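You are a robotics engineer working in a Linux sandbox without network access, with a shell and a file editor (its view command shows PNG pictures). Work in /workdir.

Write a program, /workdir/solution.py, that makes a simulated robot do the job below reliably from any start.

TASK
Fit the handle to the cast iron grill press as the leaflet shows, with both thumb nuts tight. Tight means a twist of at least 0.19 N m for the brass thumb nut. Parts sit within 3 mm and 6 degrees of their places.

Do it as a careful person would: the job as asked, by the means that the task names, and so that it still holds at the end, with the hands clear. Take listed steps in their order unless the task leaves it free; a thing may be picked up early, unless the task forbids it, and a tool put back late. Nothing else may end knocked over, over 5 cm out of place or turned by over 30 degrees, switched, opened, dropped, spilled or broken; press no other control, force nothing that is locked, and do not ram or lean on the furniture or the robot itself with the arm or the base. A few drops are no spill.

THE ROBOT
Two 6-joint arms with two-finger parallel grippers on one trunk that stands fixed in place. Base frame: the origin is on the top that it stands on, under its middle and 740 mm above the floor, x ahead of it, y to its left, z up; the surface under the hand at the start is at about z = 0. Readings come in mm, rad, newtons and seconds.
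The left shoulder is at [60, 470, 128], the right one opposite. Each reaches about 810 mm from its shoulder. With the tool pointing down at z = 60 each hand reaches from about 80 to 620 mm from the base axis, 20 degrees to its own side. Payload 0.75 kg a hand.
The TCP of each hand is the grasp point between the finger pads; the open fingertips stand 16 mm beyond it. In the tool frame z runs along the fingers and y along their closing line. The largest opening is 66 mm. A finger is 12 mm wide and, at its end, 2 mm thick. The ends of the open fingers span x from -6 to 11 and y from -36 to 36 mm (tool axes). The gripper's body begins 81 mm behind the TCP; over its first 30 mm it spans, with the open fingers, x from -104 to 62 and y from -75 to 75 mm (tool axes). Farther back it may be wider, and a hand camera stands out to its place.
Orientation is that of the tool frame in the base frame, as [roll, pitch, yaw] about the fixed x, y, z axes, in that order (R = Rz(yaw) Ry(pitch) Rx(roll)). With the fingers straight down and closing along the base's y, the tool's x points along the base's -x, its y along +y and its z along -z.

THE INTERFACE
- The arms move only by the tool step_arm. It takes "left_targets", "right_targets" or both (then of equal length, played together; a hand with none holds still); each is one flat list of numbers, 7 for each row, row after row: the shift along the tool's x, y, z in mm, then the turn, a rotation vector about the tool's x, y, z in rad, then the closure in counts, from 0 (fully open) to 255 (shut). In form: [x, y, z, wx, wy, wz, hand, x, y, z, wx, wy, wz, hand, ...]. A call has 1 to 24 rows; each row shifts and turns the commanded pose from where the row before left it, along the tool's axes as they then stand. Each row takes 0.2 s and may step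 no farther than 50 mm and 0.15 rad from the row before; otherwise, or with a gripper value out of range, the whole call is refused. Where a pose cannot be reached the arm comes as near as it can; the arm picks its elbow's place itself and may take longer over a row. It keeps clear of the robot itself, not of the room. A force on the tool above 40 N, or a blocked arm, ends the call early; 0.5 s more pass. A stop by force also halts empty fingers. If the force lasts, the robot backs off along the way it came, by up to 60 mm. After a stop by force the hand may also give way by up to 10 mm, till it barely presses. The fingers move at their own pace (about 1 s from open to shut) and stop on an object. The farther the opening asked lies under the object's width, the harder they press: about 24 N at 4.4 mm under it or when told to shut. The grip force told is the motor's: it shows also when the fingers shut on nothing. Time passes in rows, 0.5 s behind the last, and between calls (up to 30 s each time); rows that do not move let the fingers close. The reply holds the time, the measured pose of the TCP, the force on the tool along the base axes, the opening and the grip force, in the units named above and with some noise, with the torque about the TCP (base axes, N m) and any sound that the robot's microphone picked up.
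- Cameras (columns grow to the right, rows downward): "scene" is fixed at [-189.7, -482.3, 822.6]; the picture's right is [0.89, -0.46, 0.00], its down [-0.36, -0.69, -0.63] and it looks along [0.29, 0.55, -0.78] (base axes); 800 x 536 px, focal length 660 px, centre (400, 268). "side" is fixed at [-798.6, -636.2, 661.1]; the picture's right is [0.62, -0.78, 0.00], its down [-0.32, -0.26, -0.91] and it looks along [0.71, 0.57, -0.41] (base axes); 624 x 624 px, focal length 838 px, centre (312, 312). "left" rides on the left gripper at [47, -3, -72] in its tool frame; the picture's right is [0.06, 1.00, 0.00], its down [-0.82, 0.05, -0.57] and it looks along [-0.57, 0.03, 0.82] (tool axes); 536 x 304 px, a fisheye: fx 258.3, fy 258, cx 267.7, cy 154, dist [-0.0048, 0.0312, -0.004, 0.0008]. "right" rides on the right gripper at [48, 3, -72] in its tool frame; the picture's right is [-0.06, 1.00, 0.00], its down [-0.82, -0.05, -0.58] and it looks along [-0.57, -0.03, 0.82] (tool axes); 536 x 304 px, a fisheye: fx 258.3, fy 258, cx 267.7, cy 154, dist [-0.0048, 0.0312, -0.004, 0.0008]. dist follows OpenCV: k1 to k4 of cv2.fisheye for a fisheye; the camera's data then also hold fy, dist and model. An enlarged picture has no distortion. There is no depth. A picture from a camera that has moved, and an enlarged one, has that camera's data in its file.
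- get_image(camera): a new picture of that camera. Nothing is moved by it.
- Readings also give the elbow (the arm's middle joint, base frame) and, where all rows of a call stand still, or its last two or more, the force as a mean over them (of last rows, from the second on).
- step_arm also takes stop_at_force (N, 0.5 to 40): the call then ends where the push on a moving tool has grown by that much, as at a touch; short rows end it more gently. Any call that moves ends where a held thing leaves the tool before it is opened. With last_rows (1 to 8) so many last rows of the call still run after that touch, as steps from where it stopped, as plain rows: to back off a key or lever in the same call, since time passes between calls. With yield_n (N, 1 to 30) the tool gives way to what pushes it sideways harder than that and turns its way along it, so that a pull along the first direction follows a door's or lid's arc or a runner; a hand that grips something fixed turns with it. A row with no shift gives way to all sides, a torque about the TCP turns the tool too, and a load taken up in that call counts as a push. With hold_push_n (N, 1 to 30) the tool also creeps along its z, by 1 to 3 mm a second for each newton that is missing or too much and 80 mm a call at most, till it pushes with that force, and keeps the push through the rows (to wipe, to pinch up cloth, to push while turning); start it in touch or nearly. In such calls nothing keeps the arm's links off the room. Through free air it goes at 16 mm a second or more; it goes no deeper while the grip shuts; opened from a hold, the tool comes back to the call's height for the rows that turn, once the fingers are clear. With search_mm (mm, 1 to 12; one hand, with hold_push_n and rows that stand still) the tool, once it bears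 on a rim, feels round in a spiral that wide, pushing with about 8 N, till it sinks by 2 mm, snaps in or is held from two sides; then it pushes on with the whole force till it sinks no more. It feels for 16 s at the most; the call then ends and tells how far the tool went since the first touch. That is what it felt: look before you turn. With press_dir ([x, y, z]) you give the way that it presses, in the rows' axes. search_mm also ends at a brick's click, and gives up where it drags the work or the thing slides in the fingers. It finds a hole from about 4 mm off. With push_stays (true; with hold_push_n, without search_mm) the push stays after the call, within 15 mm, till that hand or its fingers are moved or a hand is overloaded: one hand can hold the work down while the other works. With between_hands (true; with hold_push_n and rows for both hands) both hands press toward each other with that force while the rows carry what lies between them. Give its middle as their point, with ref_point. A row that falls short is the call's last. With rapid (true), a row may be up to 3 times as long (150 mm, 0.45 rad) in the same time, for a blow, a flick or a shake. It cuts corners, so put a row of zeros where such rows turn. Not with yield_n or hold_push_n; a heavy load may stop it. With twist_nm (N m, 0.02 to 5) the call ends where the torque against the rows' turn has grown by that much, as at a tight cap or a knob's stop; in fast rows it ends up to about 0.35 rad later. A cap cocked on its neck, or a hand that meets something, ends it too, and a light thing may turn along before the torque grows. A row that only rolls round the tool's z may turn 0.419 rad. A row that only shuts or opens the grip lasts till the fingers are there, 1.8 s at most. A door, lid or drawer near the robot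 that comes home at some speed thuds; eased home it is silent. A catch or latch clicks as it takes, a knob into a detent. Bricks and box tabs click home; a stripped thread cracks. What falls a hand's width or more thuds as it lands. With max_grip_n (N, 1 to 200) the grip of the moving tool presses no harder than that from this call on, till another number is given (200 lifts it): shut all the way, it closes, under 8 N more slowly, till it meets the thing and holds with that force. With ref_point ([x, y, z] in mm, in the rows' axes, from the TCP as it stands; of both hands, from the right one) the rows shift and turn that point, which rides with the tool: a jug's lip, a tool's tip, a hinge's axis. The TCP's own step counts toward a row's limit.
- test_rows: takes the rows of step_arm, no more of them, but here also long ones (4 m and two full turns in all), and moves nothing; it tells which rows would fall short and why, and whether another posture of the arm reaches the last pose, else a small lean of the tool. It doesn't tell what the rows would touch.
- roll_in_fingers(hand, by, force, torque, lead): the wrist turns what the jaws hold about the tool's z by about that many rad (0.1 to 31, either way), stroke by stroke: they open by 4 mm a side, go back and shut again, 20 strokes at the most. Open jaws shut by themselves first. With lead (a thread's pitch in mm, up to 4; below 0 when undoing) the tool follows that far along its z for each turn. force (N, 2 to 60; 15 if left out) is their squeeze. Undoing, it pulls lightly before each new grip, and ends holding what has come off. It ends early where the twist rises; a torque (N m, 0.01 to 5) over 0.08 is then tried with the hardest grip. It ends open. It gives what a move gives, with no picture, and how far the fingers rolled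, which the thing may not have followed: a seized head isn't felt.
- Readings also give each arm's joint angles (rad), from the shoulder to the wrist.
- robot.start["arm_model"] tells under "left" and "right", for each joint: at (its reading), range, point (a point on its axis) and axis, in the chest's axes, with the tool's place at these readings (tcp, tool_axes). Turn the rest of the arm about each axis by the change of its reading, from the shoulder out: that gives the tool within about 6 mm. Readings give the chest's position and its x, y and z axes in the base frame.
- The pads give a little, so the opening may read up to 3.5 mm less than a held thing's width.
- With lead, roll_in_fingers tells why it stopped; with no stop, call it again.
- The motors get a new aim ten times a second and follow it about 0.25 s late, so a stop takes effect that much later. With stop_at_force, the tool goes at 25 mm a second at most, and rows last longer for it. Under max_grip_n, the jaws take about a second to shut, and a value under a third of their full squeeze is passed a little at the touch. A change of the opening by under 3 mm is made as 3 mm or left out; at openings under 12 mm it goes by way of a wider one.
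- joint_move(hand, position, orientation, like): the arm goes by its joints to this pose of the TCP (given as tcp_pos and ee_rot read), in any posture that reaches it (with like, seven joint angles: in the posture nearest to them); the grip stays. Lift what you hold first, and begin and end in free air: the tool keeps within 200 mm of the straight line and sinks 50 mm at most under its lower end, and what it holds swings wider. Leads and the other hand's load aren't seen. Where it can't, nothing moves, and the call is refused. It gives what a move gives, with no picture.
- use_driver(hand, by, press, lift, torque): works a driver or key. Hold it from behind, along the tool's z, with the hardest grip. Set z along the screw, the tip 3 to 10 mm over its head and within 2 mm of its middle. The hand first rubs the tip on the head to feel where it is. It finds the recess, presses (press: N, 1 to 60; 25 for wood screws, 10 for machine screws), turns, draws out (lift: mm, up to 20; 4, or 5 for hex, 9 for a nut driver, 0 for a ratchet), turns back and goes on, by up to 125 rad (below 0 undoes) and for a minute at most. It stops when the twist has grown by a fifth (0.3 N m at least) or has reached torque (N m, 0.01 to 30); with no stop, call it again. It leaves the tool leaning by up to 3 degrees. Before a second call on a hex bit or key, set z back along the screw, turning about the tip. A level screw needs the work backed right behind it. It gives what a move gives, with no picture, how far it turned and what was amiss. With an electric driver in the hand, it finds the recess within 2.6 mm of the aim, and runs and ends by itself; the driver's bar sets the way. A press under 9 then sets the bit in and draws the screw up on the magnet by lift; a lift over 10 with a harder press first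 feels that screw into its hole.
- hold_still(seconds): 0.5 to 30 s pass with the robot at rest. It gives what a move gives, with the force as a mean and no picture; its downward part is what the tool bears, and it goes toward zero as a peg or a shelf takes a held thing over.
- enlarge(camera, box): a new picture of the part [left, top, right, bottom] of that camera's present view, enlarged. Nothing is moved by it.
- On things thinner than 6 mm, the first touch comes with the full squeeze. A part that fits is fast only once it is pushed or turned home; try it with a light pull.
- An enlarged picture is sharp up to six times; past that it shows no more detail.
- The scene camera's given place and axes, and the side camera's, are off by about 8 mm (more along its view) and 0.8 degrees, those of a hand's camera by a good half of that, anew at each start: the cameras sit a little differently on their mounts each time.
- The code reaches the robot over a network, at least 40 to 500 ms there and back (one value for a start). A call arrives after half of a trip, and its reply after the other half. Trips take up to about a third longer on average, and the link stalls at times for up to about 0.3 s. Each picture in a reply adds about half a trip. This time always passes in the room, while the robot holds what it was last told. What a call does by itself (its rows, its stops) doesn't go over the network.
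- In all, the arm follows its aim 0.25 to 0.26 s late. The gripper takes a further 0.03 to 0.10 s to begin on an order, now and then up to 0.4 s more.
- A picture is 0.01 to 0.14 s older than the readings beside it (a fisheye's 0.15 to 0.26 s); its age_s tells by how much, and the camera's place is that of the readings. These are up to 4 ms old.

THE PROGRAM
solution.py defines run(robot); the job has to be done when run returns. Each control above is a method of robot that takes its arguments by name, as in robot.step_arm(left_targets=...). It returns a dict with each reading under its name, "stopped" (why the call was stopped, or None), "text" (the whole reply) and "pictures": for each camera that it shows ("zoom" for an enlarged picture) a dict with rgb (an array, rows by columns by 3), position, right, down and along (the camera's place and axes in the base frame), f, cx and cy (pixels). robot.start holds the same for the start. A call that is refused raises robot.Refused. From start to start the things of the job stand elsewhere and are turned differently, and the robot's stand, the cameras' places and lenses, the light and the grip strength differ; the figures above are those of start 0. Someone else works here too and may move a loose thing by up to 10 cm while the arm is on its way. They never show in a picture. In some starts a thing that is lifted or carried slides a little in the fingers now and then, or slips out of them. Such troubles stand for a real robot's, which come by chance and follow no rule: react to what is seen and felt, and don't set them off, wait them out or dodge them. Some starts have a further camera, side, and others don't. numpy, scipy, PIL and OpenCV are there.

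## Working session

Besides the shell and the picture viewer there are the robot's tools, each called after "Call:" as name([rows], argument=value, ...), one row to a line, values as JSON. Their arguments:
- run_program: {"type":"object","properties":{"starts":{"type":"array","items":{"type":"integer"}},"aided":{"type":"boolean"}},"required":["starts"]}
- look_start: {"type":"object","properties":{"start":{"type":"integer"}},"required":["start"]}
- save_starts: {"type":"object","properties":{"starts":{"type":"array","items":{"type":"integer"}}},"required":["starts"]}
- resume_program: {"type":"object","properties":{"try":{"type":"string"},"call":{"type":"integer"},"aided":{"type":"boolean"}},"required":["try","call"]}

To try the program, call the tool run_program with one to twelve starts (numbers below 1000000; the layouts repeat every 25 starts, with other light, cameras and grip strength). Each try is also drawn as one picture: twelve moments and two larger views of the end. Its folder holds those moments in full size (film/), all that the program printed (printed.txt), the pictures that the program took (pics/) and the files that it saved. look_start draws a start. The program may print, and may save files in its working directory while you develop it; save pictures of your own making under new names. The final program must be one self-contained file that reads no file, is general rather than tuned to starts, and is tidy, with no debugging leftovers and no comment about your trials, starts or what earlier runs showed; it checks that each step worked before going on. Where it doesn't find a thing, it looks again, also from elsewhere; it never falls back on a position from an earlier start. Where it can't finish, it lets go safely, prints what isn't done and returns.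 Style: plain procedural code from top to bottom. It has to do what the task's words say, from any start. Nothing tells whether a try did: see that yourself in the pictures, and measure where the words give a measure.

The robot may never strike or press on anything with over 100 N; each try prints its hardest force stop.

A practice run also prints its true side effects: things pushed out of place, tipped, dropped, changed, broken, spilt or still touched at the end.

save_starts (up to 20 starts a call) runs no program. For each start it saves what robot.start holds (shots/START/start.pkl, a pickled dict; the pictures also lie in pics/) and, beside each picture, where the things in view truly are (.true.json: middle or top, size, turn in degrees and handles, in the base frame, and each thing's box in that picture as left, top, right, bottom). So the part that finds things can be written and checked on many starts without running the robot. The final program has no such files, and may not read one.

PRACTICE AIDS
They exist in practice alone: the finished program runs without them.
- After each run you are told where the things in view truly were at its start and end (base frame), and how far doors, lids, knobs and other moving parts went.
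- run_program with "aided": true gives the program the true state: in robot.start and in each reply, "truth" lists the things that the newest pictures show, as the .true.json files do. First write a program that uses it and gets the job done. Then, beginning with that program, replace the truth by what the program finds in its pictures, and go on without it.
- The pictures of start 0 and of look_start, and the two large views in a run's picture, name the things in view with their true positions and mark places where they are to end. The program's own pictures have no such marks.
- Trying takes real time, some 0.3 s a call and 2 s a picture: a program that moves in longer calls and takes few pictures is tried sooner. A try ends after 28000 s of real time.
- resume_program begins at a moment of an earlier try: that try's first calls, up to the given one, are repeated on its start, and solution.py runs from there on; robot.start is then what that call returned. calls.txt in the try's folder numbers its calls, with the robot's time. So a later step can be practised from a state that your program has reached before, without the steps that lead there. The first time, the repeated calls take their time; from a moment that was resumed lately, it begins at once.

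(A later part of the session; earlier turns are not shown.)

```bash
cd /workdir && cat src/30_pictures.py src/40_table.py
```

```text
# ---------------------------------------------------------------- pictures

# One finger as its camera sees it, in the tool's frame, y from the pad outward.
FINGER_TIP = np.array([[12.3, 11.4, -4], [9.0, 0, 16.3], [-1.4, 0, 16.3], [-9.5, 2.05, -4]])
FINGER_SHADOW = np.array([[11, -1, 17.5], [-2, -1.5, 16.5], [-30, 6, -55], [-30, 20, -75], [15, 100, -62],
                          [21, 52, -36], [17, 25, -25], [15, 21, -20]])


def given_pose(picture):
    return from_axes(picture["position"], [picture["right"], picture["down"], picture["along"]])


def camera_on_tool(hand, state):
    error = state[SLOT[hand]][MOUNT]
    return pose(S.mount[hand][:3, 3] + error[:3], turn(error[3:]) @ S.mount[hand][:3, :3])


def camera_pose(view, state=None):
    if view.hand is None:
        return view.given
    state = S.state if state is None else state
    return true_pose(view.hand, view.q, state) @ camera_on_tool(view.hand, state)


def pixels(view, points):
    """Where points, given in the camera's own frame, show in the picture."""
    off = np.hypot(points[..., 0], points[..., 1])[..., None] + 1e-9
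    if view.dist is None:
        size = off / np.maximum(points[..., 2:], 1e-3)
    else:
        angle = np.minimum(np.arctan2(off, points[..., 2:]), 1.6)
        size = angle * np.polyval([*view.dist[::-1], 1], angle ** 2)
    return np.clip(points[..., :2] / off * size * view.focal + view.centre, -9999, 9999)


def project(view, points):
    return pixels(view, apply(inverse(camera_pose(view)), points))


def sample(image, uv):
    """The image's values at a grid of pixels; NaN outside it."""
    return cv2.remap(image, uv.astype(np.float32), None, cv2.INTER_LINEAR, borderValue=[np.nan] * 4)


def on_fingers(points, gap):
    """Points of one finger on both fingers."""
    return [(points + [0, gap / 2, 0]) * [1, side, 1] for side in (1, -1)]


def blank_out(view, corners):
    """Mark as unseen what lies behind a polygon given in the tool's frame."""
    border = np.linspace(corners, np.roll(corners, -1, 0), 8, axis=1).reshape(-1, 3)
    uv = pixels(view, apply(inverse(camera_on_tool(view.hand, S.state)), border))
    view.log[cv2.fillPoly(np.zeros(view.log.shape[:2], np.uint8), [uv.astype(np.int32)], 1) > 0] = np.nan


def blank_out_part(view, part):
    points, normals = outline(part.shape.half, part.shape.corner, 5)
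    low, high = (apply(part.pose, points + 1.5 * normals + UP * z) for z in (-1, part.shape.top + 1))
    for corners in (high, *np.stack([low, high, np.roll(high, 1, 0), np.roll(low, 1, 0)], 1)):
        blank_out(view, corners)


def shows(view, points):
    return np.isfinite(sample(view.log, project(view, points)[None])).all()


def make_view(picture, hand=None):
    view = SimpleNamespace(hand=hand, given=given_pose(picture), dist=picture.get("dist"),
                           focal=np.array([picture["f"], picture.get("fy", picture["f"])]),
                           centre=np.array([picture["cx"], picture["cy"]]) - 0.5)
    view.whole = np.log(cv2.GaussianBlur(picture["rgb"].astype(np.float32), (0, 0), 0.8) + 15)
    view.log = view.whole.copy()
    if hand:
        view.q = solve_joints(hand, view.given @ inverse(S.mount[hand]), S.joints[hand], true=False)[0]
        view.gap = finger_gap(hand)
        for finger in on_fingers(FINGER_SHADOW, view.gap):
            blank_out(view, finger)
        if hand in S.held:
            blank_out_part(view, S.held[hand])
    return view


def take(camera, box=None):
    """A picture, or a part of it enlarged. It is older than its readings, so the hand has to have come to rest."""
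    if camera not in HANDS:
        return make_view(call("get_image", camera=camera)["pictures"][camera])
    for _ in range(4):
        reply = call("enlarge", camera=camera, box=box) if box else call("get_image", camera=camera)
        view, before = make_view(reply["pictures"]["zoom" if box else camera], camera), tool_now(camera)
        S.joints[camera] = view.q
        creep = np.linalg.norm(apply(tool_now(camera) - before, UP * 80))
        if creep > 0.3: note("   creep", round(creep, 2))
        if creep < 0.6:
            break
    return view


def take_close(hand, centre, radius):
    """An enlarged picture round a place, as far as the hand's camera sees it."""
    lens = S.lens[hand]
    seen = apply(inverse(tool_now(hand) @ camera_on_tool(hand, S.state)), centre)
    rows, columns = lens.log.shape[:2]
    half = int(np.clip(lens.focal[0] * np.arctan2(radius, np.linalg.norm(seen)), 45, rows / 2))
    u, v = np.clip(pixels(lens, seen), half, [columns - half, rows - half]).astype(int).tolist()
    return take(hand, [u - half, v - half, u + half, v + half])


def find_edges(image, uv, normals, reach, least):
    """The offsets along the normals at which the image changes most steeply, and which of them count.

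    In a grey image only a rise counts, in a coloured one any change.
    """
    steps = np.arange(-reach - 3, reach + 3.1, 0.5)
    profile = sample(image, uv[:, None] + normals[:, None] * steps[:, None])
    seen = np.isfinite(profile).reshape(len(uv), -1).all(1)
    linear = np.nan_to_num(np.exp(profile))
    slope, rise = linear[:, 6:-2] - linear[:, 2:-6], np.nan_to_num(profile[:, 8:] - profile[:, :-8])
    if image.ndim == 3:
        slope, rise = np.linalg.norm(slope, axis=2), np.linalg.norm(rise, axis=2) / np.sqrt(3)
    steps = steps[4:-4]
    peak = np.zeros(slope.shape, bool)
    peak[:, 1:-1] = (slope[:, 1:-1] >= slope[:, :-2]) & (slope[:, 1:-1] > slope[:, 2:])
    merit = np.minimum(rise, 5 * least) * (peak & (rise > least)) * np.exp(-(steps / reach) ** 2)
    k, i = np.clip(merit.argmax(1), 1, len(steps) - 2), np.arange(len(uv))
    a, b, c = slope[i, k - 1], slope[i, k], slope[i, k + 1]
    offsets = steps[k] + 0.25 * np.clip((a - c) / (a - 2 * b + c - 1e-9), -1, 1)
    return offsets, seen & (merit[i, k] > 0), seen


def stamp(image, points, values):
    """At each pixel, the sum of the image's values at the points round it, each times its own value."""
    half = int(np.abs(points[:, :2]).max()) + 1
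    kernel = np.zeros((2 * half + 1,) * 2, np.float32)
    np.add.at(kernel, tuple(np.round(points[:, :2]).astype(int).T + half), values)
    return cv2.filter2D(image, -1, kernel, borderType=cv2.BORDER_CONSTANT)


def grain(image, blur):
    """At each pixel, how clearly an edge runs along a row or column, and along a diagonal."""
    down, across = (np.nan_to_num(ndimage.gaussian_filter(image, (blur, blur, 0), order, truncate=2.5))
                    for order in ((1, 0, 0), (0, 1, 0)))
    power = (down ** 2 + across ** 2).sum(2) + 3 * (0.015 / blur) ** 2
    return (down ** 2 - across ** 2).sum(2) / power, 2 * (down * across).sum(2) / power


def match(grains, points, normals, weights):
    """At each pixel, how well edges at these rows and columns round it run along the image's own."""
    angles = 2 * np.arctan2(normals[:, 1], normals[:, 0])
    return stamp(grains[0], points, weights * np.cos(angles)) + stamp(grains[1], points, weights * np.sin(angles))


def slide_edges(image, uv, normals, reach):
    """The offsets along the normals by which the edges, shifted as one, fit best."""
    inside = ((uv > 0) & (uv < image.shape[1::-1])).all(1)
    if not inside.any():
        return np.zeros(len(uv)), inside, inside
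    middle = uv[inside].mean(0)
    score = match(grain(np.atleast_3d(image), 1.5), (uv[inside] - middle)[:, ::-1], normals[inside, ::-1], 1)
    shifts = np.dstack(np.indices(score.shape)[::-1]) - middle
    best = (score * np.clip(3 - 3 * np.linalg.norm(shifts, axis=2) / reach, 0, 1) ** 0.3).argmax()
    return normals @ shifts.reshape(-1, 2)[best], inside, inside


def fit_edges(view, image, edges, place, belief, spread, guess, reaches, least, noise=1.0, roam=0):
    """Fit a model's edges to the picture, from a guess of its numbers x that may be roam pixels off.

    place(x) is the model's pose in the camera's frame; belief and spread are the mean and covariance
    of x beforehand. Tells x, its new spread, and the share and count of seen points that lie on an edge.
    """
    x, sigma = np.array(guess, float), np.sqrt(np.diag(spread))
    prior = np.linalg.inv(spread / np.outer(sigma, sigma))
    for reach in (0, *reaches) if roam else reaches:
        uv, along = pixels(view, apply(place(x), edges)).transpose(1, 0, 2)
        normals = unit(along - uv)[:, ::-1] * [-1, 1]
        if reach:
            offsets, found, seen = find_edges(image, uv, normals, reach, least)
        else:
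            offsets, found, seen = slide_edges(image, uv, normals, roam)
        J = np.array([((pixels(view, apply(place(x + 1e-3 * d), edges[:, 0])) - uv) * normals).sum(1) / 1e-3
                      for d in np.diag(sigma)]).T
        step, width = np.zeros(len(x)), max(0.6 * noise, reach / 3) if reach else 3
        for softness in (3, 2, 1, 1, 1) if reach else (1000,):
            weight = found / (1 + ((offsets - J @ step) / (width * softness)) ** 2) ** 2 / max(noise, width) ** 2
            information = J.T @ (J * weight[:, None]) + prior
            step = np.linalg.solve(information, J.T @ (weight * offsets) + prior @ ((belief - x) / sigma))
        x = x + step * sigma
    count = (found & (np.abs(offsets - J @ step) < 1.2 * noise)).sum()
    change = (x - belief) / sigma
    return SimpleNamespace(x=x, spread=np.linalg.inv(information) * np.outer(sigma, sigma), count=count,
                           share=count / max(seen.sum(), 1), surprise=np.sqrt(change @ prior @ change))


def tone(image, shape):
    """A grey image in which a shape is darker than the table: the trays by their colour."""
    return image[..., 2] - image[..., 0] if shape.name == "tray" else image.mean(2)


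def search(view, shape, centre, half):
    """Where a shape stands on the level through the centre: scores from 0 to 1 and poses, best first.

    Its edges have to run along edges of the picture, and its holes, or a solid shape as a whole, to be dark.
    """
    step = np.clip(shape.half[0] / 33, 1, 3)
    axis = np.arange(-half, half, step)
    grid = np.dstack([*np.meshgrid(axis, axis, indexing="ij"), np.full((len(axis),) * 2, shape.top)]) + centre
    image = sample(view.log, project(view, grid))
    grains, grey, seen = grain(image, 1), np.nan_to_num(tone(image, shape)), np.float32(np.isfinite(image[..., 0]))
    points, normals = outline(shape.half, shape.corner, step)
    dark, light, weights = points - 6 * normals, points + 6 * normals, np.full(len(points), 1 / len(points))
    if shape.holes:
        ring = outline((1, 1), 1, step / HOLE)[0]
        dark, light, holes = (np.vstack([ring * r + [x, 0, 0] for x in shape.holes]) for r in (1.6, 5.6, HOLE - 0.2))
        weights = np.r_[0.6 * weights, np.full(len(holes), 0.4 / len(holes))]
        points, normals = np.vstack([points, holes]), np.vstack([normals] + [ring] * len(shape.holes))
    turns = 1 if is_round(shape) else int(np.pi * max(shape.half) / step / 1.5)
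    best, yaws = np.zeros_like(grey), np.zeros_like(grey)
    for yaw in np.arange(turns) * np.pi / turns:
        R = turn(UP * yaw).T / step
        outer, inner = (stamp(grey, p @ R, 1) / (stamp(seen, p @ R, 1) + 0.01) for p in (light, dark))
        score = match(grains, points @ R, normals @ R, weights) * np.clip((outer - inner) / shape.contrast, 0, 1)
        yaws[score > best] = yaw
        best = np.maximum(best, score)
    peaks = np.argwhere((best == ndimage.maximum_filter(best, int(20 / step))) & (best > 0.1))
    found = [(best[i, j], flat_pose(*grid[i, j, :2], yaws[i, j], centre[2])) for i, j in peaks]
    return sorted(found, key=lambda item: -item[0])


def unhidden(edges, camera, shape, z):
    """The edges that a round shape's cross-section at this height doesn't hide from the camera."""
    points = edges[:, 0]
    share = (z - points[:, 2]) / (camera[2] - points[:, 2])
    crossing = points + share[:, None] * (camera - points)
    return edges[(share <= 0) | (np.hypot(*crossing[:, :2].T) > shape.corner)]


def part_edges(shape, seen):
    """The edges that show of a shape with this pose in the camera's frame; of a solid one, its silhouette."""
    camera, spacing = inverse(seen)[:3, 3], min(4, shape.half[1] / 6)
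    points, normals = outline(shape.half, shape.corner, spacing)
    near = ((camera - points) * normals).sum(1) > 0
    if not shape.holes:
        return rim(points, normals, np.where(near, shape.skirt, shape.top))
    ring, edges = outline((1, 1), 1, 0.22)[0], []
    for z, outward in ((shape.top - BEVEL, BEVEL), (shape.skirt, -BEVEL)):
        if unit(camera - UP * z)[2] * np.sign(outward) > 0.1:
            edges += [rim(points - BEVEL * normals, normals, z + outward), rim(points, normals, z)]
            edges += [rim(HOLE * ring + [x, 0, 0], ring, z + outward) for x in shape.holes if shape is not NUT or outward > 0]
        else:
            edges += [rim(points[near], normals[near], z)]
    count = int((shape.top - shape.skirt) * np.hypot(*unit(camera)[:2]) / spacing)
    if is_round(shape) and count > 1:
        sideways = shape.corner * unit(np.cross(UP, camera))
        edges += [line(foot + UP * (shape.skirt + 1), foot + UP * (shape.top - 1), count) for foot in (sideways, -sideways)]
    if shape is NUT:
        return np.vstack([unhidden(np.vstack(edges), camera, HUB, 1), unhidden(part_edges(HUB, seen), camera, NUT, NUT.skirt + 0.1)])
    return np.vstack(edges)


def in_line(camera, points, blocks):
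    """Which of the sight lines from the camera through these points meet a block."""
    met = np.zeros(points.shape[:-1], bool)
    for into, half in blocks:
        start, ends = apply(into, camera), apply(into, points)
        shares = np.stack([(side * (half + 1.5) - start) / (ends - start + 1e-9) for side in (1, -1)])
        met |= np.maximum(shares.min(0).max(-1), 0) < np.minimum(shares.max(0).min(-1), 1.02)
    return met


def search_fallen(view, shape, centre, half, step, known):
    """Where a part lies near a place on the floor, however it has fallen: scores from 0 to 1 and poses, best first.

    The edges of known blocks don't count, and those along the part count only together with those across it.
    """
    camera, level = camera_pose(view)[:3, 3], centre + UP * shape.half[1]
    reach = half + max(shape.half[0], shape.top / 2) + 8
    axis = np.arange(-reach, reach, step)
    grid = np.dstack([*np.meshgrid(axis, axis, indexing="ij"), np.zeros((len(axis),) * 2)])
    free = ~in_line(camera, grid + level, known)
    grains = [image * free for image in grain(sample(view.log, project(view, grid + level)), 1)]
    inside, found = np.abs(grid).max(2) <= half, []
    for T in (lying(shape, tilt, yaw * DEG) for tilt, yaws in RESTS[shape].items() for yaw in yaws):
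        rays = apply(T, part_edges(shape, inverse(pose(camera - centre)) @ T)) + centre - camera
        cast = (camera - level + rays * (level[2] - camera[2]) / rays[..., 2:]) / step
        points, normals = cast[:, 0], unit(np.cross(UP, cast[:, 1] - cast[:, 0]))
        weights = 1 / np.exp(-((points[:, None] - points) ** 2).sum(2) * (step / 2.5) ** 2).sum(1)
        across = np.abs(normals @ T[:3, 0]) > 0.7
        score = np.prod([np.maximum(match(grains, points, normals, group / (group.sum() + 1e-9)), 0) ** 0.5
                         for group in (weights * across, weights * ~across)], axis=0)
        peaks = np.argwhere((score == cv2.dilate(score, np.ones((15, 15)))) & (score > 0.25) & inside)
        found += [(score[i, j], shifted(T, centre + grid[i, j])) for i, j in peaks]
    return sorted(found, key=lambda item: -item[0])


def fit_part(view, image, shape, seen, spread, roam):
    """Fit a shape that is thought to have this pose in the camera's frame, but may be roam mm aside.

    The spread is along and about its own axes (mm, degrees). The fit's change leads to its true pose.
    """
    top = pose(UP * shape.top)

    def change(x):
        return top @ pose(x[:3], turn(x[3:] * DEG)) @ inverse(top)

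    scale = view.focal[0] / np.linalg.norm(apply(seen, UP * shape.top))
    reaches = (4, 3, 2, 2) if shape.holes else (14, 8, 4, 3)
    if spread[3] > 5:
        reaches = np.maximum(reaches, np.round(np.array([2, 1.2, 0.7, 0.5]) * scale))
    fit = fit_edges(view, image if shape.holes else tone(image, shape), part_edges(shape, seen),
                    lambda x: seen @ change(x), np.zeros(6), np.diag(np.square(spread)), np.zeros(6),
                    reaches, 0.04 if shape.holes else 0.15, noise=max(1, 0.12 * scale), roam=roam * scale)
    fit.change, fit.merit = change(fit.x), fit.count * (2.5 - 1.5 / max(fit.share, 0.2))
    return fit
# ---------------------------------------------------------------- what is in the way

def plate_pose():
    return flat_pose(*S.state[PLACE])


def seat(stud, z, plate=None):
    """The pose at a height on a stud (1 or -1, along the plate's x), or midway between the two (0)."""
    return (plate_pose() if plate is None else plate) @ pose([stud * HANDLE.holes[1], 0, z])


def block(T, half, low, high):
    return inverse(T @ pose(UP * (low + high) / 2)), np.r_[half, (high - low) / 2]


def leaflet_block(nearer=0):
    """Till the leaflet has been found, it is taken to stand right behind the plate."""
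    corners = apply(plate_pose(), outline(PLATE.half, PLATE.corner, 10)[0])
    foot, half = S.leaflet or (pose([corners[:, 0].max() + 20, 0, 0]), LEAFLET_WIDTH)
    return block(foot @ pose([-nearer, 0, 0], turn([0, -LEAFLET_SLOPE, 0])), (310, half), -150, 0)


def surroundings():
    """The robot's mast and the feet of its arms, the leaflet and the trays' walls, as blocks."""
    blocks = [block(np.eye(4), (48, 48), 0, 100), block(pose([-40, 0, 0]), (65, 30), 0, 600), leaflet_block()]
    blocks += [block(pose(S.arm[hand].points[0] * [1, 1, 0] - [45, 0, 0]), (125, 80), 0, 150) for hand in HANDS]
    for hand, T in S.trays.items():
        half = np.array(TRAYS[hand].half)
        for axis, side in product((0, 1), (1, -1)):
            along = np.arange(3) == axis
            wall = T @ pose(along * side * (half[axis] - TRAY_WALL / 2))
            blocks.append(block(wall, np.where(along[:2], TRAY_WALL / 2, half), 0, TRAYS[hand].top))
    return blocks


def loose_blocks(but=None):
    return [block(part.pose, part.shape.half, 0, part.shape.top) for part in S.loose if part is not but]


def on_plate():
    """The studs and what sits on them."""
    return ([block(seat(stud, 0), (2, 2), 0, STUD_TOP) for stud in (1, -1)]
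            + [block(seat(stud, z), shape.half, 0, shape.top) for shape, stud, z in S.mounted])


def things(but=None):
    """All that stands on the table."""
    return loose_blocks(but) + [block(plate_pose(), PLATE.half, 0, PLATE.top)] + on_plate() + surroundings()


def obstacles(but=None):
    """All that the gripper must keep clear of."""
    floors = [block(T, TRAYS[hand].half, 0, TRAY_FLOOR) for hand, T in S.trays.items()]
    return things(but) + floors + [block(np.eye(4), (2000, 2000), -100, 0)]


def distances(points, blocks):
    """From each point to the nearest block; below zero inside one."""
    beyond = np.array([np.abs(apply(into, points)) - half for into, half in blocks])
    return (np.linalg.norm(np.maximum(beyond, 0), axis=2) + np.minimum(beyond.max(2), 0)).min(0)


def clearance(tool, gap, blocks, stroke=0):
    """The room round the gripper at this pose and along each fingertip's stroke, beyond what is owed to errors."""
    finger = np.array([[x, y, 16 - back] for back in (0, 5, 11, 20, 32, 46, 60, 76)
                       for x in (-1.5 - 0.4 * back, 3.5, 9 + 0.17 * back)
                       for y in (np.linspace(-stroke, 2 + 0.47 * back, 5) if back < 6 else (0, 2 + 0.47 * back))])
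    wrist = list(product((-55, 55), (-55, 55), (-170, -240)))
    points = np.vstack(on_fingers(finger, gap) + [BODY, wrist])
    return (distances(apply(tool, points), blocks) - np.minimum(1 + 0.07 * (16 - points[:, 2]), 10)).min()


def viewpoint(hand, centre, yaw, lean, distance, ahead):
    """The free pose nearest to the wished one from which the camera sees a place, so many degrees off the tool's z."""
    blocks, camera = obstacles(), camera_on_tool(hand, S.state)[:3, 3]
    held = S.held.get(hand)
    changes = product((0, 25, -25, 50, -50, 90, -90), (0, 8, -8, 16, -16, 28, -28), (0, 12, -12, 25, -25), (0, 30, 70))
    for swing, tip, aside, back in sorted(changes, key=lambda c: np.linalg.norm(np.divide(c, (3, 1, 1, 3)))):
        R = pointing(yaw + swing * DEG, lean + tip * DEG)
        sight = unit(np.array([-np.tan(ahead * DEG), np.tan(aside * DEG), 1]))
        tool = pose(centre - R @ (sight * (distance + back) + camera), R)
        if held and (distances(shell(held.shape, tool @ held.pose), blocks).min() < 10
                     or in_line(camera, camera + 200 * sight, [block(held.pose, np.add(held.shape.half, 5), 0, held.shape.top)])):
            continue
        if waist_margin(hand, tool) > 3 and clearance(tool, OPEN, blocks) > 15 and reachable(hand, tool):
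            return tool
    return None


def go_to_look(hand, centre, yaw, lean, distance, ahead=20):
    tool = viewpoint(hand, centre, yaw, lean, distance, ahead)
    if tool is not None and hand not in S.held and S.grip[hand]:
        climb(hand)
        set_fingers(hand, OPEN)
    return tool is not None and travel(hand, tool)


# ---------------------------------------------------------------- calibration, plate and leaflet

def begin(robot):
    S.robot = robot
    S.chest = UP * robot.start["chest position"][2]
    S.state = np.zeros(41)
    S.spread = np.diag(np.r_[CALIBRATION_SPREAD, CALIBRATION_SPREAD, 1, 1, 1] ** 2)
    S.arm, S.joints, S.command, S.grip, S.lag, S.mount, S.lens, S.last_look = ({} for _ in range(8))
    for hand in HANDS:
        model = robot.start["arm_model"][hand]
        pick = {key: np.array(model[key], float)[JOINTS] for key in ("axis", "point", "at", "range")}
        S.arm[hand] = SimpleNamespace(axes=unit(pick["axis"]), points=pick["point"], rest=pick["at"],
                                      limits=pick["range"], tool=from_axes(model["tcp"], model["tool_axes"]))
        S.command[hand] = forward(hand, pick["at"])[0]
        S.mount[hand] = inverse(S.command[hand]) @ given_pose(robot.start["pictures"][hand])
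        S.lens[hand] = make_view(robot.start["pictures"][hand])
        S.grip[hand], S.lag[hand], S.last_look[hand] = 0, JOINT_LAG.copy(), pick["at"]
    take_readings(robot.start)
    S.working, S.leaflet, S.dropped, S.stopped = None, None, None, False
    S.trays, S.held, S.nut_height = {}, {}, {}
    S.loose, S.mounted, S.sought, S.tried, S.shunned = [], [], [], [], []
    S.cameras = [camera for camera in ("scene", "side", "right", "left") if camera in robot.start["pictures"]]


def forget(which, spread):
    """Drop what is known of some numbers of the state, but for this spread."""
    S.spread[which], S.spread[:, which] = 0, 0
    S.spread[which, which] = np.diag(np.square(spread))


def spot_plate(view):
    """Places (x, y, yaw) at which the plate may be in a picture, best first; each yaw the nearer to the known one."""
    known = S.state[PLACE][2]
    return [np.r_[T[:2, 3], known + (yaw_of(T) - known + np.pi / 2) % np.pi - np.pi / 2]
            for score, T in search(view, PLATE, np.array([200, 0, 0]), 300)[:3] if score > 0.25]


def allow_for_drift(view):
    """The joints' offsets change a little with the posture."""
    offsets = np.arange(len(S.state))[SLOT[view.hand]][OFFSET]
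    S.spread[offsets, offsets] += 0.002 ** 2 * np.abs(view.q - S.last_look[view.hand]).sum()
    S.last_look[view.hand] = view.q


def plate_in_camera(view, state):
    return inverse(camera_pose(view, state)) @ flat_pose(*state[PLACE])


def fit_plate(view, place, least=15):
    """Update the calibration and the plate's place from its outline, first taken to be at this place."""
    allow_for_drift(view)
    guess = np.r_[S.state[:PLACE.start], place]
    fit = fit_edges(view, tone(view.log, PLATE), part_edges(PLATE, plate_in_camera(view, guess)),
                    lambda x: plate_in_camera(view, x), S.state, S.spread, guess, (12, 8, 5, 3, 2, 2), 0.25)
    good = fit.share > 0.8 and fit.count > least and fit.surprise < 6
    hand = view.hand; note("plate", hand, good, round(fit.share, 2), fit.count, round(fit.surprise, 1), fit.x[SLOT[hand]][:6] / DEG, fit.x[SLOT[hand]][6:9], fit.x[38:40], round(fit.x[40] / DEG, 2))
    if good:
        S.state, S.spread = fit.x, fit.spread
    return good


def fit_stud(hand, stud):
    """Update the calibration and the plate's place from a close picture of a stud's tip."""
    view = take_close(hand, seat(stud, STUD_TOP - 4)[:3, 3], 20)
    allow_for_drift(view)
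    centre = np.array([stud * HANDLE.holes[1], 0, 0])
    camera = inverse(plate_in_camera(view, S.state))[:3, 3] - centre
    ring, sideways = outline((1, 1), 1, 0.2)[0], unit(np.cross(UP, camera))
    far = ring[ring @ camera < 3]
    edges = [rim(centre + 2 * ring, ring, STUD_TOP), rim(centre + 3 * far, far, STUD_TOP - 1)]
    edges += [line(foot + UP * (STUD_TOP - 2), foot + UP * (STUD_TOP - 12), 8)
              for foot in (centre + 3 * sideways, centre - 3 * sideways)]
    scale = view.focal[0] / np.linalg.norm(camera - UP * STUD_TOP)
    fit = fit_edges(view, view.log, np.vstack(edges), lambda x: plate_in_camera(view, x), S.state, S.spread,
                    S.state, (4, 3, 2), 0.04, noise=1.5, roam=4 * scale)
    good = fit.share > 0.65 and fit.count > 30 and fit.surprise < 6
    note("stud", stud, good, round(fit.share, 2), fit.count, round(fit.surprise, 1), apply(plate_in_camera(view, fit.x), centre + UP * STUD_TOP) - apply(plate_in_camera(view, S.state), centre + UP * STUD_TOP))
    if good:
        S.state, S.spread = fit.x, fit.spread
    return good


def fit_fingers(hand):
    """Update the camera's place on the tool from the outline of the fingertips."""
    view = take_close(hand, apply(tool_now(hand), [0, 0, 10]), 45)
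    edges = []
    for side, tip in zip((1, -1), on_fingers(FINGER_TIP, view.gap)):
        edges += [line(a + 0.1 * (b - a), b + 0.1 * (a - b), 8) for a, b in zip(tip[::side], tip[::side][1:])]
    fit = fit_edges(view, view.whole.mean(2), np.vstack(edges), lambda x: inverse(camera_on_tool(hand, x)),
                    S.state, S.spread, S.state, (20, 12, 6, 3), 0.25, noise=2.5)
    note("fingers", hand, round(fit.share, 2), fit.count, round(fit.surprise, 1), S.state[SLOT[hand]][6:9], fit.x[SLOT[hand]][6:9])
    if fit.share > 0.7 and fit.surprise < 6:
        S.state, S.spread = fit.x, fit.spread


def calibrate(hand):
    """Look at the plate from all round. Tells the pictures."""
    S.state[SLOT[hand]] = 0
    forget(SLOT[hand], CALIBRATION_SPREAD)
    looks, views = [(20, 25, 310), (-40, 5, 250), (-90, 0, 240), (60, 35, 250), (115, 20, 230), (170, -10, 260),
                    (5, 10, 220)], []
    for _ in range(len(looks) + 3):
        yaw, lean, distance = looks.pop(0)
        seen = go_to_look(hand, plate_pose()[:3, 3], SIDE[hand] * yaw * DEG, lean * DEG, distance)
        view = take(hand)
        places = spot_plate(view) if len(views) < 3 else [S.state[PLACE]]
        if seen and any(fit_plate(view, place, 40) for place in places):
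            views.append(view)
        else:
            looks.append((yaw + 15, lean, distance + 20))
        if not looks:
            break
    if len(views) < 6:
        raise Mishap("the pictures of the plate do not agree")
    return views


def find_leaflet(views):
    """The sloping plane ahead of the plate on which the pictures agree: the middle of its foot, and half its width."""
    greys = [view.log.mean(2) for view in views]
    prints = [np.clip(cv2.GaussianBlur(g, (0, 0), 1.5) - cv2.GaussianBlur(g, (0, 0), 4), -0.1, 0.1) for g in greys]
    cameras = [inverse(camera_pose(view)) for view in views]

    def agreement(foot, across=np.arange(-170, 170, 4.0)):
        across, up = np.meshgrid(across, np.arange(10, 150, 4.0))
        sheet = np.dstack([up * np.cos(LEAFLET_SLOPE), across, up * np.sin(LEAFLET_SLOPE)])
        seen = np.nan_to_num([sample(image, pixels(view, apply(camera @ flat_pose(*foot), sheet)))
                              for view, image, camera in zip(views, prints, cameras)])
        return (seen.sum(0) ** 2 - (seen ** 2).sum(0)).sum(0)

    x, y = S.state[PLACE][:2]
    x, y, yaw = max(product(x + np.arange(50, 260, 5), [y], np.arange(-21, 22, 3) * DEG), key=lambda f: agreement(f).sum())
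    foot = max(product(x + np.arange(-4, 5), [y], yaw + np.arange(-2, 3) * DEG), key=lambda f: agreement(f).sum())
    across = np.arange(-450, 450, 4.0)
    covered = np.convolve(np.maximum(agreement(foot, across), 0), np.ones(LEAFLET_WIDTH // 4), "same")
    low, high = across[covered > 0.995 * covered.max()][[0, -1]]
    return flat_pose(*foot) @ pose([0, (high + low) / 2, 0]), (high - low + LEAFLET_WIDTH) / 2 + 10
```

```bash
cd /workdir && cat src/50_parts.py
```

```text
# ---------------------------------------------------------------- the loose parts

def middle_of(part):
    return apply(part.pose, UP * part.shape.top / 2)


def is_upright(T):
    return T[2, 2] > 0.9999


def nearer_hand(point):
    return HANDS[int(point[1] < 0)]


def floor_under(point):
    """The point below on what a part would rest: the table, a tray, the plate or the handle on it."""
    floors = [(plate_pose(), PLATE, PLATE.top)] + [(T, TRAYS[hand], TRAY_FLOOR) for hand, T in S.trays.items()]
    floors += [(plate_pose(), HANDLE, NUT_SEAT)] * bool(point[2] > HANDLE_SEAT)
    heights = [z for T, shape, z in floors if (np.abs(apply(inverse(T), point)[:2]) < shape.half).all()]
    return np.r_[point[:2], max(heights, default=0)]


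def refit(view, shape, T, roam, upright=True):
    """The pose of a part or tray on the table as a picture shows it, and how well it fits."""
    spread = (4, 4, 1, 0.01, 0.01) if upright else (3, 3, 3, 8, 8)
    fit = fit_part(view, view.log, shape, inverse(camera_pose(view)) @ T, (*spread, 0.01 if is_round(shape) else 3), roam)
    fit.share *= fit.count > 25
    return T @ fit.change, fit


def look_over(centre, distance, wanted=()):
    """Look at a place, and bring what is known of the tray and the upright parts there up to date."""
    hand, level, reach = nearer_hand(centre), centre * [1, 1, 0], 0.6 * distance
    if not go_to_look(hand, centre, 0, 20 * DEG, distance):
        return []
    view, shapes = take_close(hand, centre, 400), dict.fromkeys(PARTS[hand] + wanted)
    guesses = [T for score, T in search(view, TRAYS[hand], level, 250)[:1] if score > 0.4]
    for T in [S.trays[hand], *guesses] if hand in S.trays else guesses:
        T, fit = refit(view, TRAYS[hand], T, 0)
        if fit.share > 0.7:
            S.trays[hand] = flat_pose(*T[:2, 3], yaw_of(T))
            break
    for shape, stud, z in S.mounted:
        blank_out_part(view, SimpleNamespace(shape=shape, pose=inverse(tool_now(hand)) @ seat(stud, z)))
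    taken, found = [leaflet_block()] + [block(seat(stud, 0), (8, 8), -10, 99) for stud in (1, -1)], []
    for shape in shapes:
        for score, T in search(view, shape, level + 2 * UP, reach + 20)[:6]:
            if score > 0.45 and distances(shell(shape, T), taken).min() > -3:
                T, fit = refit(view, shape, pose(floor_under(T[:3, 3]), T[:3, :3]), 4)
                if score + fit.share > 1.3:
                    found.append(SimpleNamespace(shape=shape, pose=T, score=score + fit.share))
                    taken.append(block(T, shape.half, -10, 99))

    def gone(part):
        in_view = np.abs(part.pose[:3, 3] - level).max() < reach and shows(view, shell(part.shape, part.pose))
        return part.shape in shapes and (in_view and is_upright(part.pose) or distances([middle_of(part)], taken)[0] < 3)

    S.loose = found + [part for part in S.loose if not gone(part)]
    note("look", hand, centre[:2], [(p.shape.name, p.pose[:3, 3].round(1).tolist(), round(float(p.score), 2)) for p in found], len(S.loose), S.trays[hand][:2, 3] if hand in S.trays else None)
    return found


def suspects(shape, centre):
    """Places round the one just looked over at which a fallen part may lie, the likeliest first."""
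    view, known = take_close(nearer_hand(centre), centre, 400), loose_blocks() + on_plate() + surroundings()
    tiles = [centre * [1, 1, 0] + [x, y, 2] for x, y in product((-140, 0, 140), repeat=2)]
    tiles += [seat(0, NUT_SEAT)[:3, 3]] * (shape is NUT)
    hits = [(score, apply(T, UP * shape.top / 2)) for tile in tiles
            for score, T in search_fallen(view, shape, tile, 70, max(1.5, shape.half[0] / 30), known)]
    lettered = [block(plate_pose(), (65, 42), 0, 30)]
    hits = [(score - 0.2 * (distances([place], lettered)[0] < 0), place) for score, place in hits
            if place[2] < HANDLE_SEAT or floor_under(place)[2] == NUT_SEAT]
    places = []
    for score, place in sorted(hits, key=lambda hit: -hit[0]):
        if score > 0.4 and all(np.linalg.norm(place - other) > 25 for other in places):
            places.append(place)
            note("  suspect", round(float(score), 2), place)
    return places


def confirm(shape, place):
    """The part that a closer look shows upright at this place, if any."""
    return next((part for part in look_over(place, 170 + 1.5 * shape.half[0], (shape,))
                 if part.shape is shape and np.linalg.norm(middle_of(part) - place) < 20), None)


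def examine(shape, place):
    """The part that close looks from two sides show at this place, in whatever way it lies; None if there is none."""
    hand, views, best = nearer_hand(place), [], (0, None)
    for yaw, lean in ((0, 20), (50, -10)):
        if go_to_look(hand, place, SIDE[hand] * yaw * DEG, lean * DEG, 145 + 1.5 * shape.half[0]):
            views.append(take_close(hand, place, shape.half[0] + 38))
    S.loose = [part for part in S.loose if np.linalg.norm(middle_of(part) - place) > (20 if part.shape is shape else 8)]
    for view in views:
        for score, T in search_fallen(view, shape, floor_under(place), 22, max(0.6, shape.half[0] / 60), [])[:5]:
            fits = []
            for other in [view] + views * 2:
                T, fit = refit(other, shape, T, 4 * (len(fits) < 3), upright=False)
                fits.append(fit)
            best = max(best, (sum(fit.merit for fit in fits[-len(views):]), T), key=lambda choice: choice[0])
    merit, T = best
    note("examine", shape.name, place, round(merit), *([apply(T, UP * shape.top / 2), round(np.degrees(np.arccos(T[2, 2])))] if merit else []))
    if merit < 15:
        return None
    if T[2, 2] > np.cos(3 * DEG):
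        T = flat_pose(*T[:2, 3], yaw_of(T), T[2, 3])
    elif is_round(shape):
        T = T @ flat_pose(0, 0, np.arctan2(T[2, 1], T[2, 0]))
    points = shell(shape, T)
    foot = points[points[:, 2] < points[:, 2].min() + 1].mean(0)
    sink = points[:, 2].min() - BEVEL * abs(T[2, 2]) - floor_under(foot)[2]
    S.loose.append(SimpleNamespace(shape=shape, pose=shifted(T, -UP * sink * (abs(sink) < 4)), score=2))
    return S.loose[-1]


def search_spots(hand):
    return [np.array([x, SIDE[hand] * y, 0.0]) for x, y in
            ((120, 210), (210, 170), (40, 220), (120, 90), (210, 10), (130, 330), (300, 220), (-40, 170), (300, 350),
             (190, -130), (80, -130), (130, -260))]


def find(shape):
    """A loose part of this shape, as seen just now from close by. After a failed attempt it may lie in any way."""
    fallen = S.sought.count(shape) > sum(other is shape for other, _, _ in S.mounted)
    S.sought.append(shape)
    spots, S.dropped, checked = [S.dropped] + search_spots(HANDS[shape is NUT]), None, []
    for spot in spots:
        places = []
        if spot is not None:
            look_over(spot, 330, (shape,))
            places = suspects(shape, spot) if fallen and S.working == nearer_hand(spot) else []
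        places = [place for place in places if all(np.linalg.norm(place - other) > 15 for other in checked)][:3]
        checked += places
        known = sorted((part for part in S.loose if part.shape is shape), key=lambda part: -part.score)[:3]
        for place in places + [middle_of(part) for part in known]:
            part = examine(shape, place) if fallen else confirm(shape, place)
            if part:
                return part
    raise Mishap(f"no {shape.name} was found")


# ---------------------------------------------------------------- grips

def grips(shape, leans):
    """Poses of the tool in a part's own frame, each with what speaks against it.

    Each puts a point of the pads on a point of the part, so far along it and so deep below its top.
    """
    choices = {STANDOFF: [(0, 9, (3, 6), 0), (0, 11, (5.5, 12), 1), (0, 11, (2, 12), 1)],
               HANDLE: [(x, depth, (3.5, 10), abs(x) / 20 + (7 - depth) / 3)
                        for x in (0, 12, -12, 24, -24) for depth in (7, 4)],
               NUT: [(0, 4.3, (2.5, 11), 0), (0, 3, (3, 13), 0.8), (0, 6.5, (6, 13), 1), (0, 6.5, (1.5, 13), 1),
                     (0, 2.5, (1, 15.5), 2), (0, 2.5, (6.5, 15.5), 2)],
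               STUD: [(0, 44, (3, 8), 0)]}
    for lean, (x, depth, pad, cost) in product(leans, choices[shape]):
        R = pointing(0, lean * DEG)
        yield pose([x, 0, shape.top - depth] - R @ [pad[0], 0, pad[1]], R), cost


@cache
def symmetries(shape):
    """The ways to turn a part into itself."""
    ends = [np.eye(4)] + [pose(UP * shape.top, turn([np.pi, 0, 0]))] * (shape in (STANDOFF, HANDLE))
    return np.array([end @ flat_pose(0, 0, yaw * DEG) for end in ends for yaw in range(0, 360, 15 if is_round(shape) else 180)])


def slants(shape, T, grip):
    """For each of a part's symmetries, by how many degrees the tool would slant."""
    return np.arccos(np.clip(-(T @ symmetries(shape) @ grip)[:, 2, 2], -1, 1)) / DEG


def stance(hand, shape, T, grip, blocks, spares=(7, 4.5, 3), tip=3):
    """The best way to have the open fingers round a part at pose T. The handle may be tipped by some degrees.

    Tells the room, the merit, the tool's pose, the gap, and how the part is turned from T as the tool has it.
    """
    ways = []
    for lie, slant in zip(T @ symmetries(shape), slants(shape, T, grip)):
        if slant > MOST_SLANT:
            continue
        change = tipped(hand, lie @ grip, apply(T, UP * 0.6 * shape.top), T[:3, 0], 0 if is_round(shape) else tip)
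        tool = change @ lie @ grip
        waist = waist_margin(hand, tool)
        cost = (0.3 * abs(yaw_and_lean(tool)[0]) + slant / 60 + 3 * abs(tool[2, 1]) + stretch(hand, tool) / 50
                + 27 * np.linalg.norm(change[2, :2])
                + 3 * sum(np.linalg.norm((tool - other) * [30, 30, 30, 1]) < 12 for other in S.shunned))
        for spare in spares if waist > 1 else ():
            gap = 2 * (shape.half[1] + spare)
            room = min(waist / 2, clearance(tool, gap, blocks, spare - 2), spare - 1.5)
            ways.append(SimpleNamespace(room=room, merit=min(room, 4) - cost - 10 * (room < 0), tool=tool, gap=gap,
                                        grip=grip, turned=(inverse(T) @ change @ lie)[:3, :3]))
            if room >= min(spare - 1.5, 4):
                break
    for way in sorted(ways, key=lambda way: -way.merit)[:24]:
        if reachable(hand, way.tool) and reachable(hand, shifted(way.tool, UP * 100)):
            return way
    return SimpleNamespace(room=-np.inf, merit=-np.inf)


def plan(hand, part, start, goal, bold=False):
    """The best way to take a part at one pose so that it can be set down at another; None if there is none.

    A bold plan, for moving a part only, may lean and tip the tool farther, and brush what is beside the part.
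    """
    shape, blocks, best, merit = part.shape, obstacles(but=part), None, -np.inf
    leans = range(-180, 180, 4) if bold else range(-30, 31 if is_upright(start) or shape is HANDLE else 53, 6)
    choices = [(cost, [slants(shape, T, grip).min() for T in (start, goal)], grip) for grip, cost in grips(shape, leans)]
    for cost, slant, grip in sorted(choices, key=lambda choice: choice[0] + sum(choice[1]) / 60):
        if max(slant) > MOST_SLANT or merit > 6.9 - cost - sum(slant) / 60:
            continue
        taking = stance(hand, shape, start, grip, blocks, tip=18 if bold else 8)
        if taking.room > -1.5 * bold and taking.merit + 3 - cost > merit:
            setting = stance(hand, shape, goal, grip, blocks, (4.5,))
            if setting.room > 0 and taking.merit + setting.merit - cost > merit:
                best, merit = taking, taking.merit + setting.merit - cost
    return best


def measure_held(hand):
    """Find how the part really sits in the fingers."""
    part = S.held[hand]
    view = take_close(hand, apply(tool_now(hand) @ part.pose, UP * part.shape.top), 1.2 * part.shape.half[0] + 15)
    seen = inverse(camera_on_tool(hand, S.state)) @ part.pose
    best = SimpleNamespace(count=0, share=0)
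    for tilt, slide in ((0, 0), (0, 4), (0, -4), (12, 0), (-12, 0), (0, 9), (25, 0), (-25, 0)):
        guess = pose(UP * (part.shape.top - slide), turn([0, tilt * DEG, 0])) @ pose(-UP * part.shape.top)
        fit = fit_part(view, view.whole, part.shape, seen @ guess, (3, 0.7, 2, 0.5, 4, 0.5), 7)
        if fit.count > best.count:
            best, change = fit, guess @ fit.change
        if best.share > 0.75:
            break
    note("held", round(best.share, 2), best.count, tilt, slide, best.x, finger_gap(hand))
    if best.share < 0.5:
        raise Mishap(f"the {part.shape.name} is not seen in the fingers as it should be")
    part.pose = part.pose @ change


def pick(hand, part, way):
    """Look at a part once more from just above it, and take it up."""
    shape, centre, upright = part.shape, apply(inverse(way.tool), middle_of(part)), is_upright(part.pose)
    set_fingers(hand, way.gap)
    travel(hand, shifted(way.tool, UP * 28 - 17 * way.tool[:3, 2]))
    view = take_close(hand, apply(part.pose, UP * 0.75 * shape.top), 1.2 * shape.half[0] + 22)
    T, fit = refit(view, shape, part.pose, 7, upright)
    note("pick", shape.name, round(way.room, 1), round(way.merit, 1), np.degrees(yaw_and_lean(way.tool)), way.gap, round(fit.share, 2), fit.x)
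    if fit.share < 0.5:
        raise Mishap(f"the {shape.name} is no longer where it was")
    tool = T @ inverse(part.pose) @ way.tool
    part.pose, close = T, tolerances(0.8, 1.2 if upright else 0.8, 1, 1.5)
    move(hand, shifted(tool, UP * 24), pace=8)
    settle(hand, shifted(tool, UP * 24), centre, close)
    S.shunned.append(tool)
    if not move(hand, tool, pace=6) or settle(hand, tool, centre, close, tries=4) > 3:
        raise Mishap(f"the fingers did not get down round the {shape.name}")
    note("  down", pose_error(hand, tool, centre))
    set_fingers(hand, 0)
    if not holds(hand, shape):
        raise Mishap(f"the fingers did not shut on the {shape.name} as they should")
    S.shunned.pop()
    S.held[hand] = SimpleNamespace(shape=shape, pose=inverse(way.grip), origin=tool @ inverse(way.grip))
    S.loose = [other for other in S.loose if other is not part]
    rise(hand, 40)
    measure_held(hand)


def let_go(hand):
    S.held.pop(hand, None)
    set_fingers(hand, finger_gap(hand) + 10)


def free_spots(hand, part, tilt):
    """Poses nearby at which a part would rest at this tilt, clear of all else and within easy reach; best first."""
    blocks, shape = things(but=part), part.shape

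    def merit(T):
        room = distances(shell(shape, T), blocks).min()
        return min(room, margin_above(hand, T), 28) - np.linalg.norm((T - part.pose) * [30, 30, 30, 1]) / 20

    yaws = [0] if is_round(shape) else yaw_of(part.pose) + np.array([0, 30, -30, 60, -60, 90]) * DEG
    spots = sorted((pose(floor_under([x, SIDE[hand] * y, 0]), turn(UP * yaw))
                    for x, y, yaw in product(range(130, 320, 12), range(120, 350, 12), yaws)), key=merit, reverse=True)
    for _ in range(6):
        for yaw in range(0, 360, 45) if tilt else [0]:
            yield spots[0] @ lying(shape, tilt, yaw * DEG)
        spots = [T for T in spots if np.linalg.norm((T - spots[0])[:2, 3]) > 40]


def put_down(hand, goal):
    """Lay the held part down at a free place."""
    part = S.held[hand]
    way = stance(hand, part.shape, goal, inverse(part.pose), obstacles(), (4.5,))
    tool = way.tool if way.room > -np.inf else goal @ inverse(part.pose)
    note("put", goal[:3, 3], round(way.room, 1), np.degrees(yaw_and_lean(tool)))
    travel(hand, shifted(tool, UP * 15))
    settle(hand, shifted(tool, UP * 15), middle_of(part), tolerances(2, 1, 1, 3))
    move(hand, shifted(tool, UP * -0.5), pace=3)
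    let_go(hand)
    S.loose.append(SimpleNamespace(shape=part.shape, pose=goal, score=3))
    rise(hand, 45)


def move_aside(hands, part, goal):
    """Stand or lay a part where it can be gripped for its goal."""
    for tilt, hand in product((0, 90) if is_round(part.shape) else (0,), hands):
        for spot in free_spots(hand, part, tilt):
            way = plan(hand, part, spot, goal) and plan(hand, part, part.pose, spot, bold=True)
            if way:
                note("stage", hand, tilt, spot[:3, 3])
                pick(hand, part, way)
                return put_down(hand, spot)
    part.score = 0
    raise Mishap(f"there is no way to grip the {part.shape.name}")


def fetch(shape, goal):
    """Get a part into the fingers so that it can be set at the goal. Tells the hand."""
    for _ in range(4):
        part = find(shape)
        side = middle_of(part)[1]
        hands = sorted((hand for hand in HANDS if SIDE[hand] * side > -140), key=lambda hand: -SIDE[hand] * side)
        for hand in hands:
            way = plan(hand, part, part.pose, goal)
            if way:
                pick(hand, part, way)
                return hand
        move_aside(hands, part, goal)
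    raise Mishap(f"the {shape.name} could not be gripped for its place")
```

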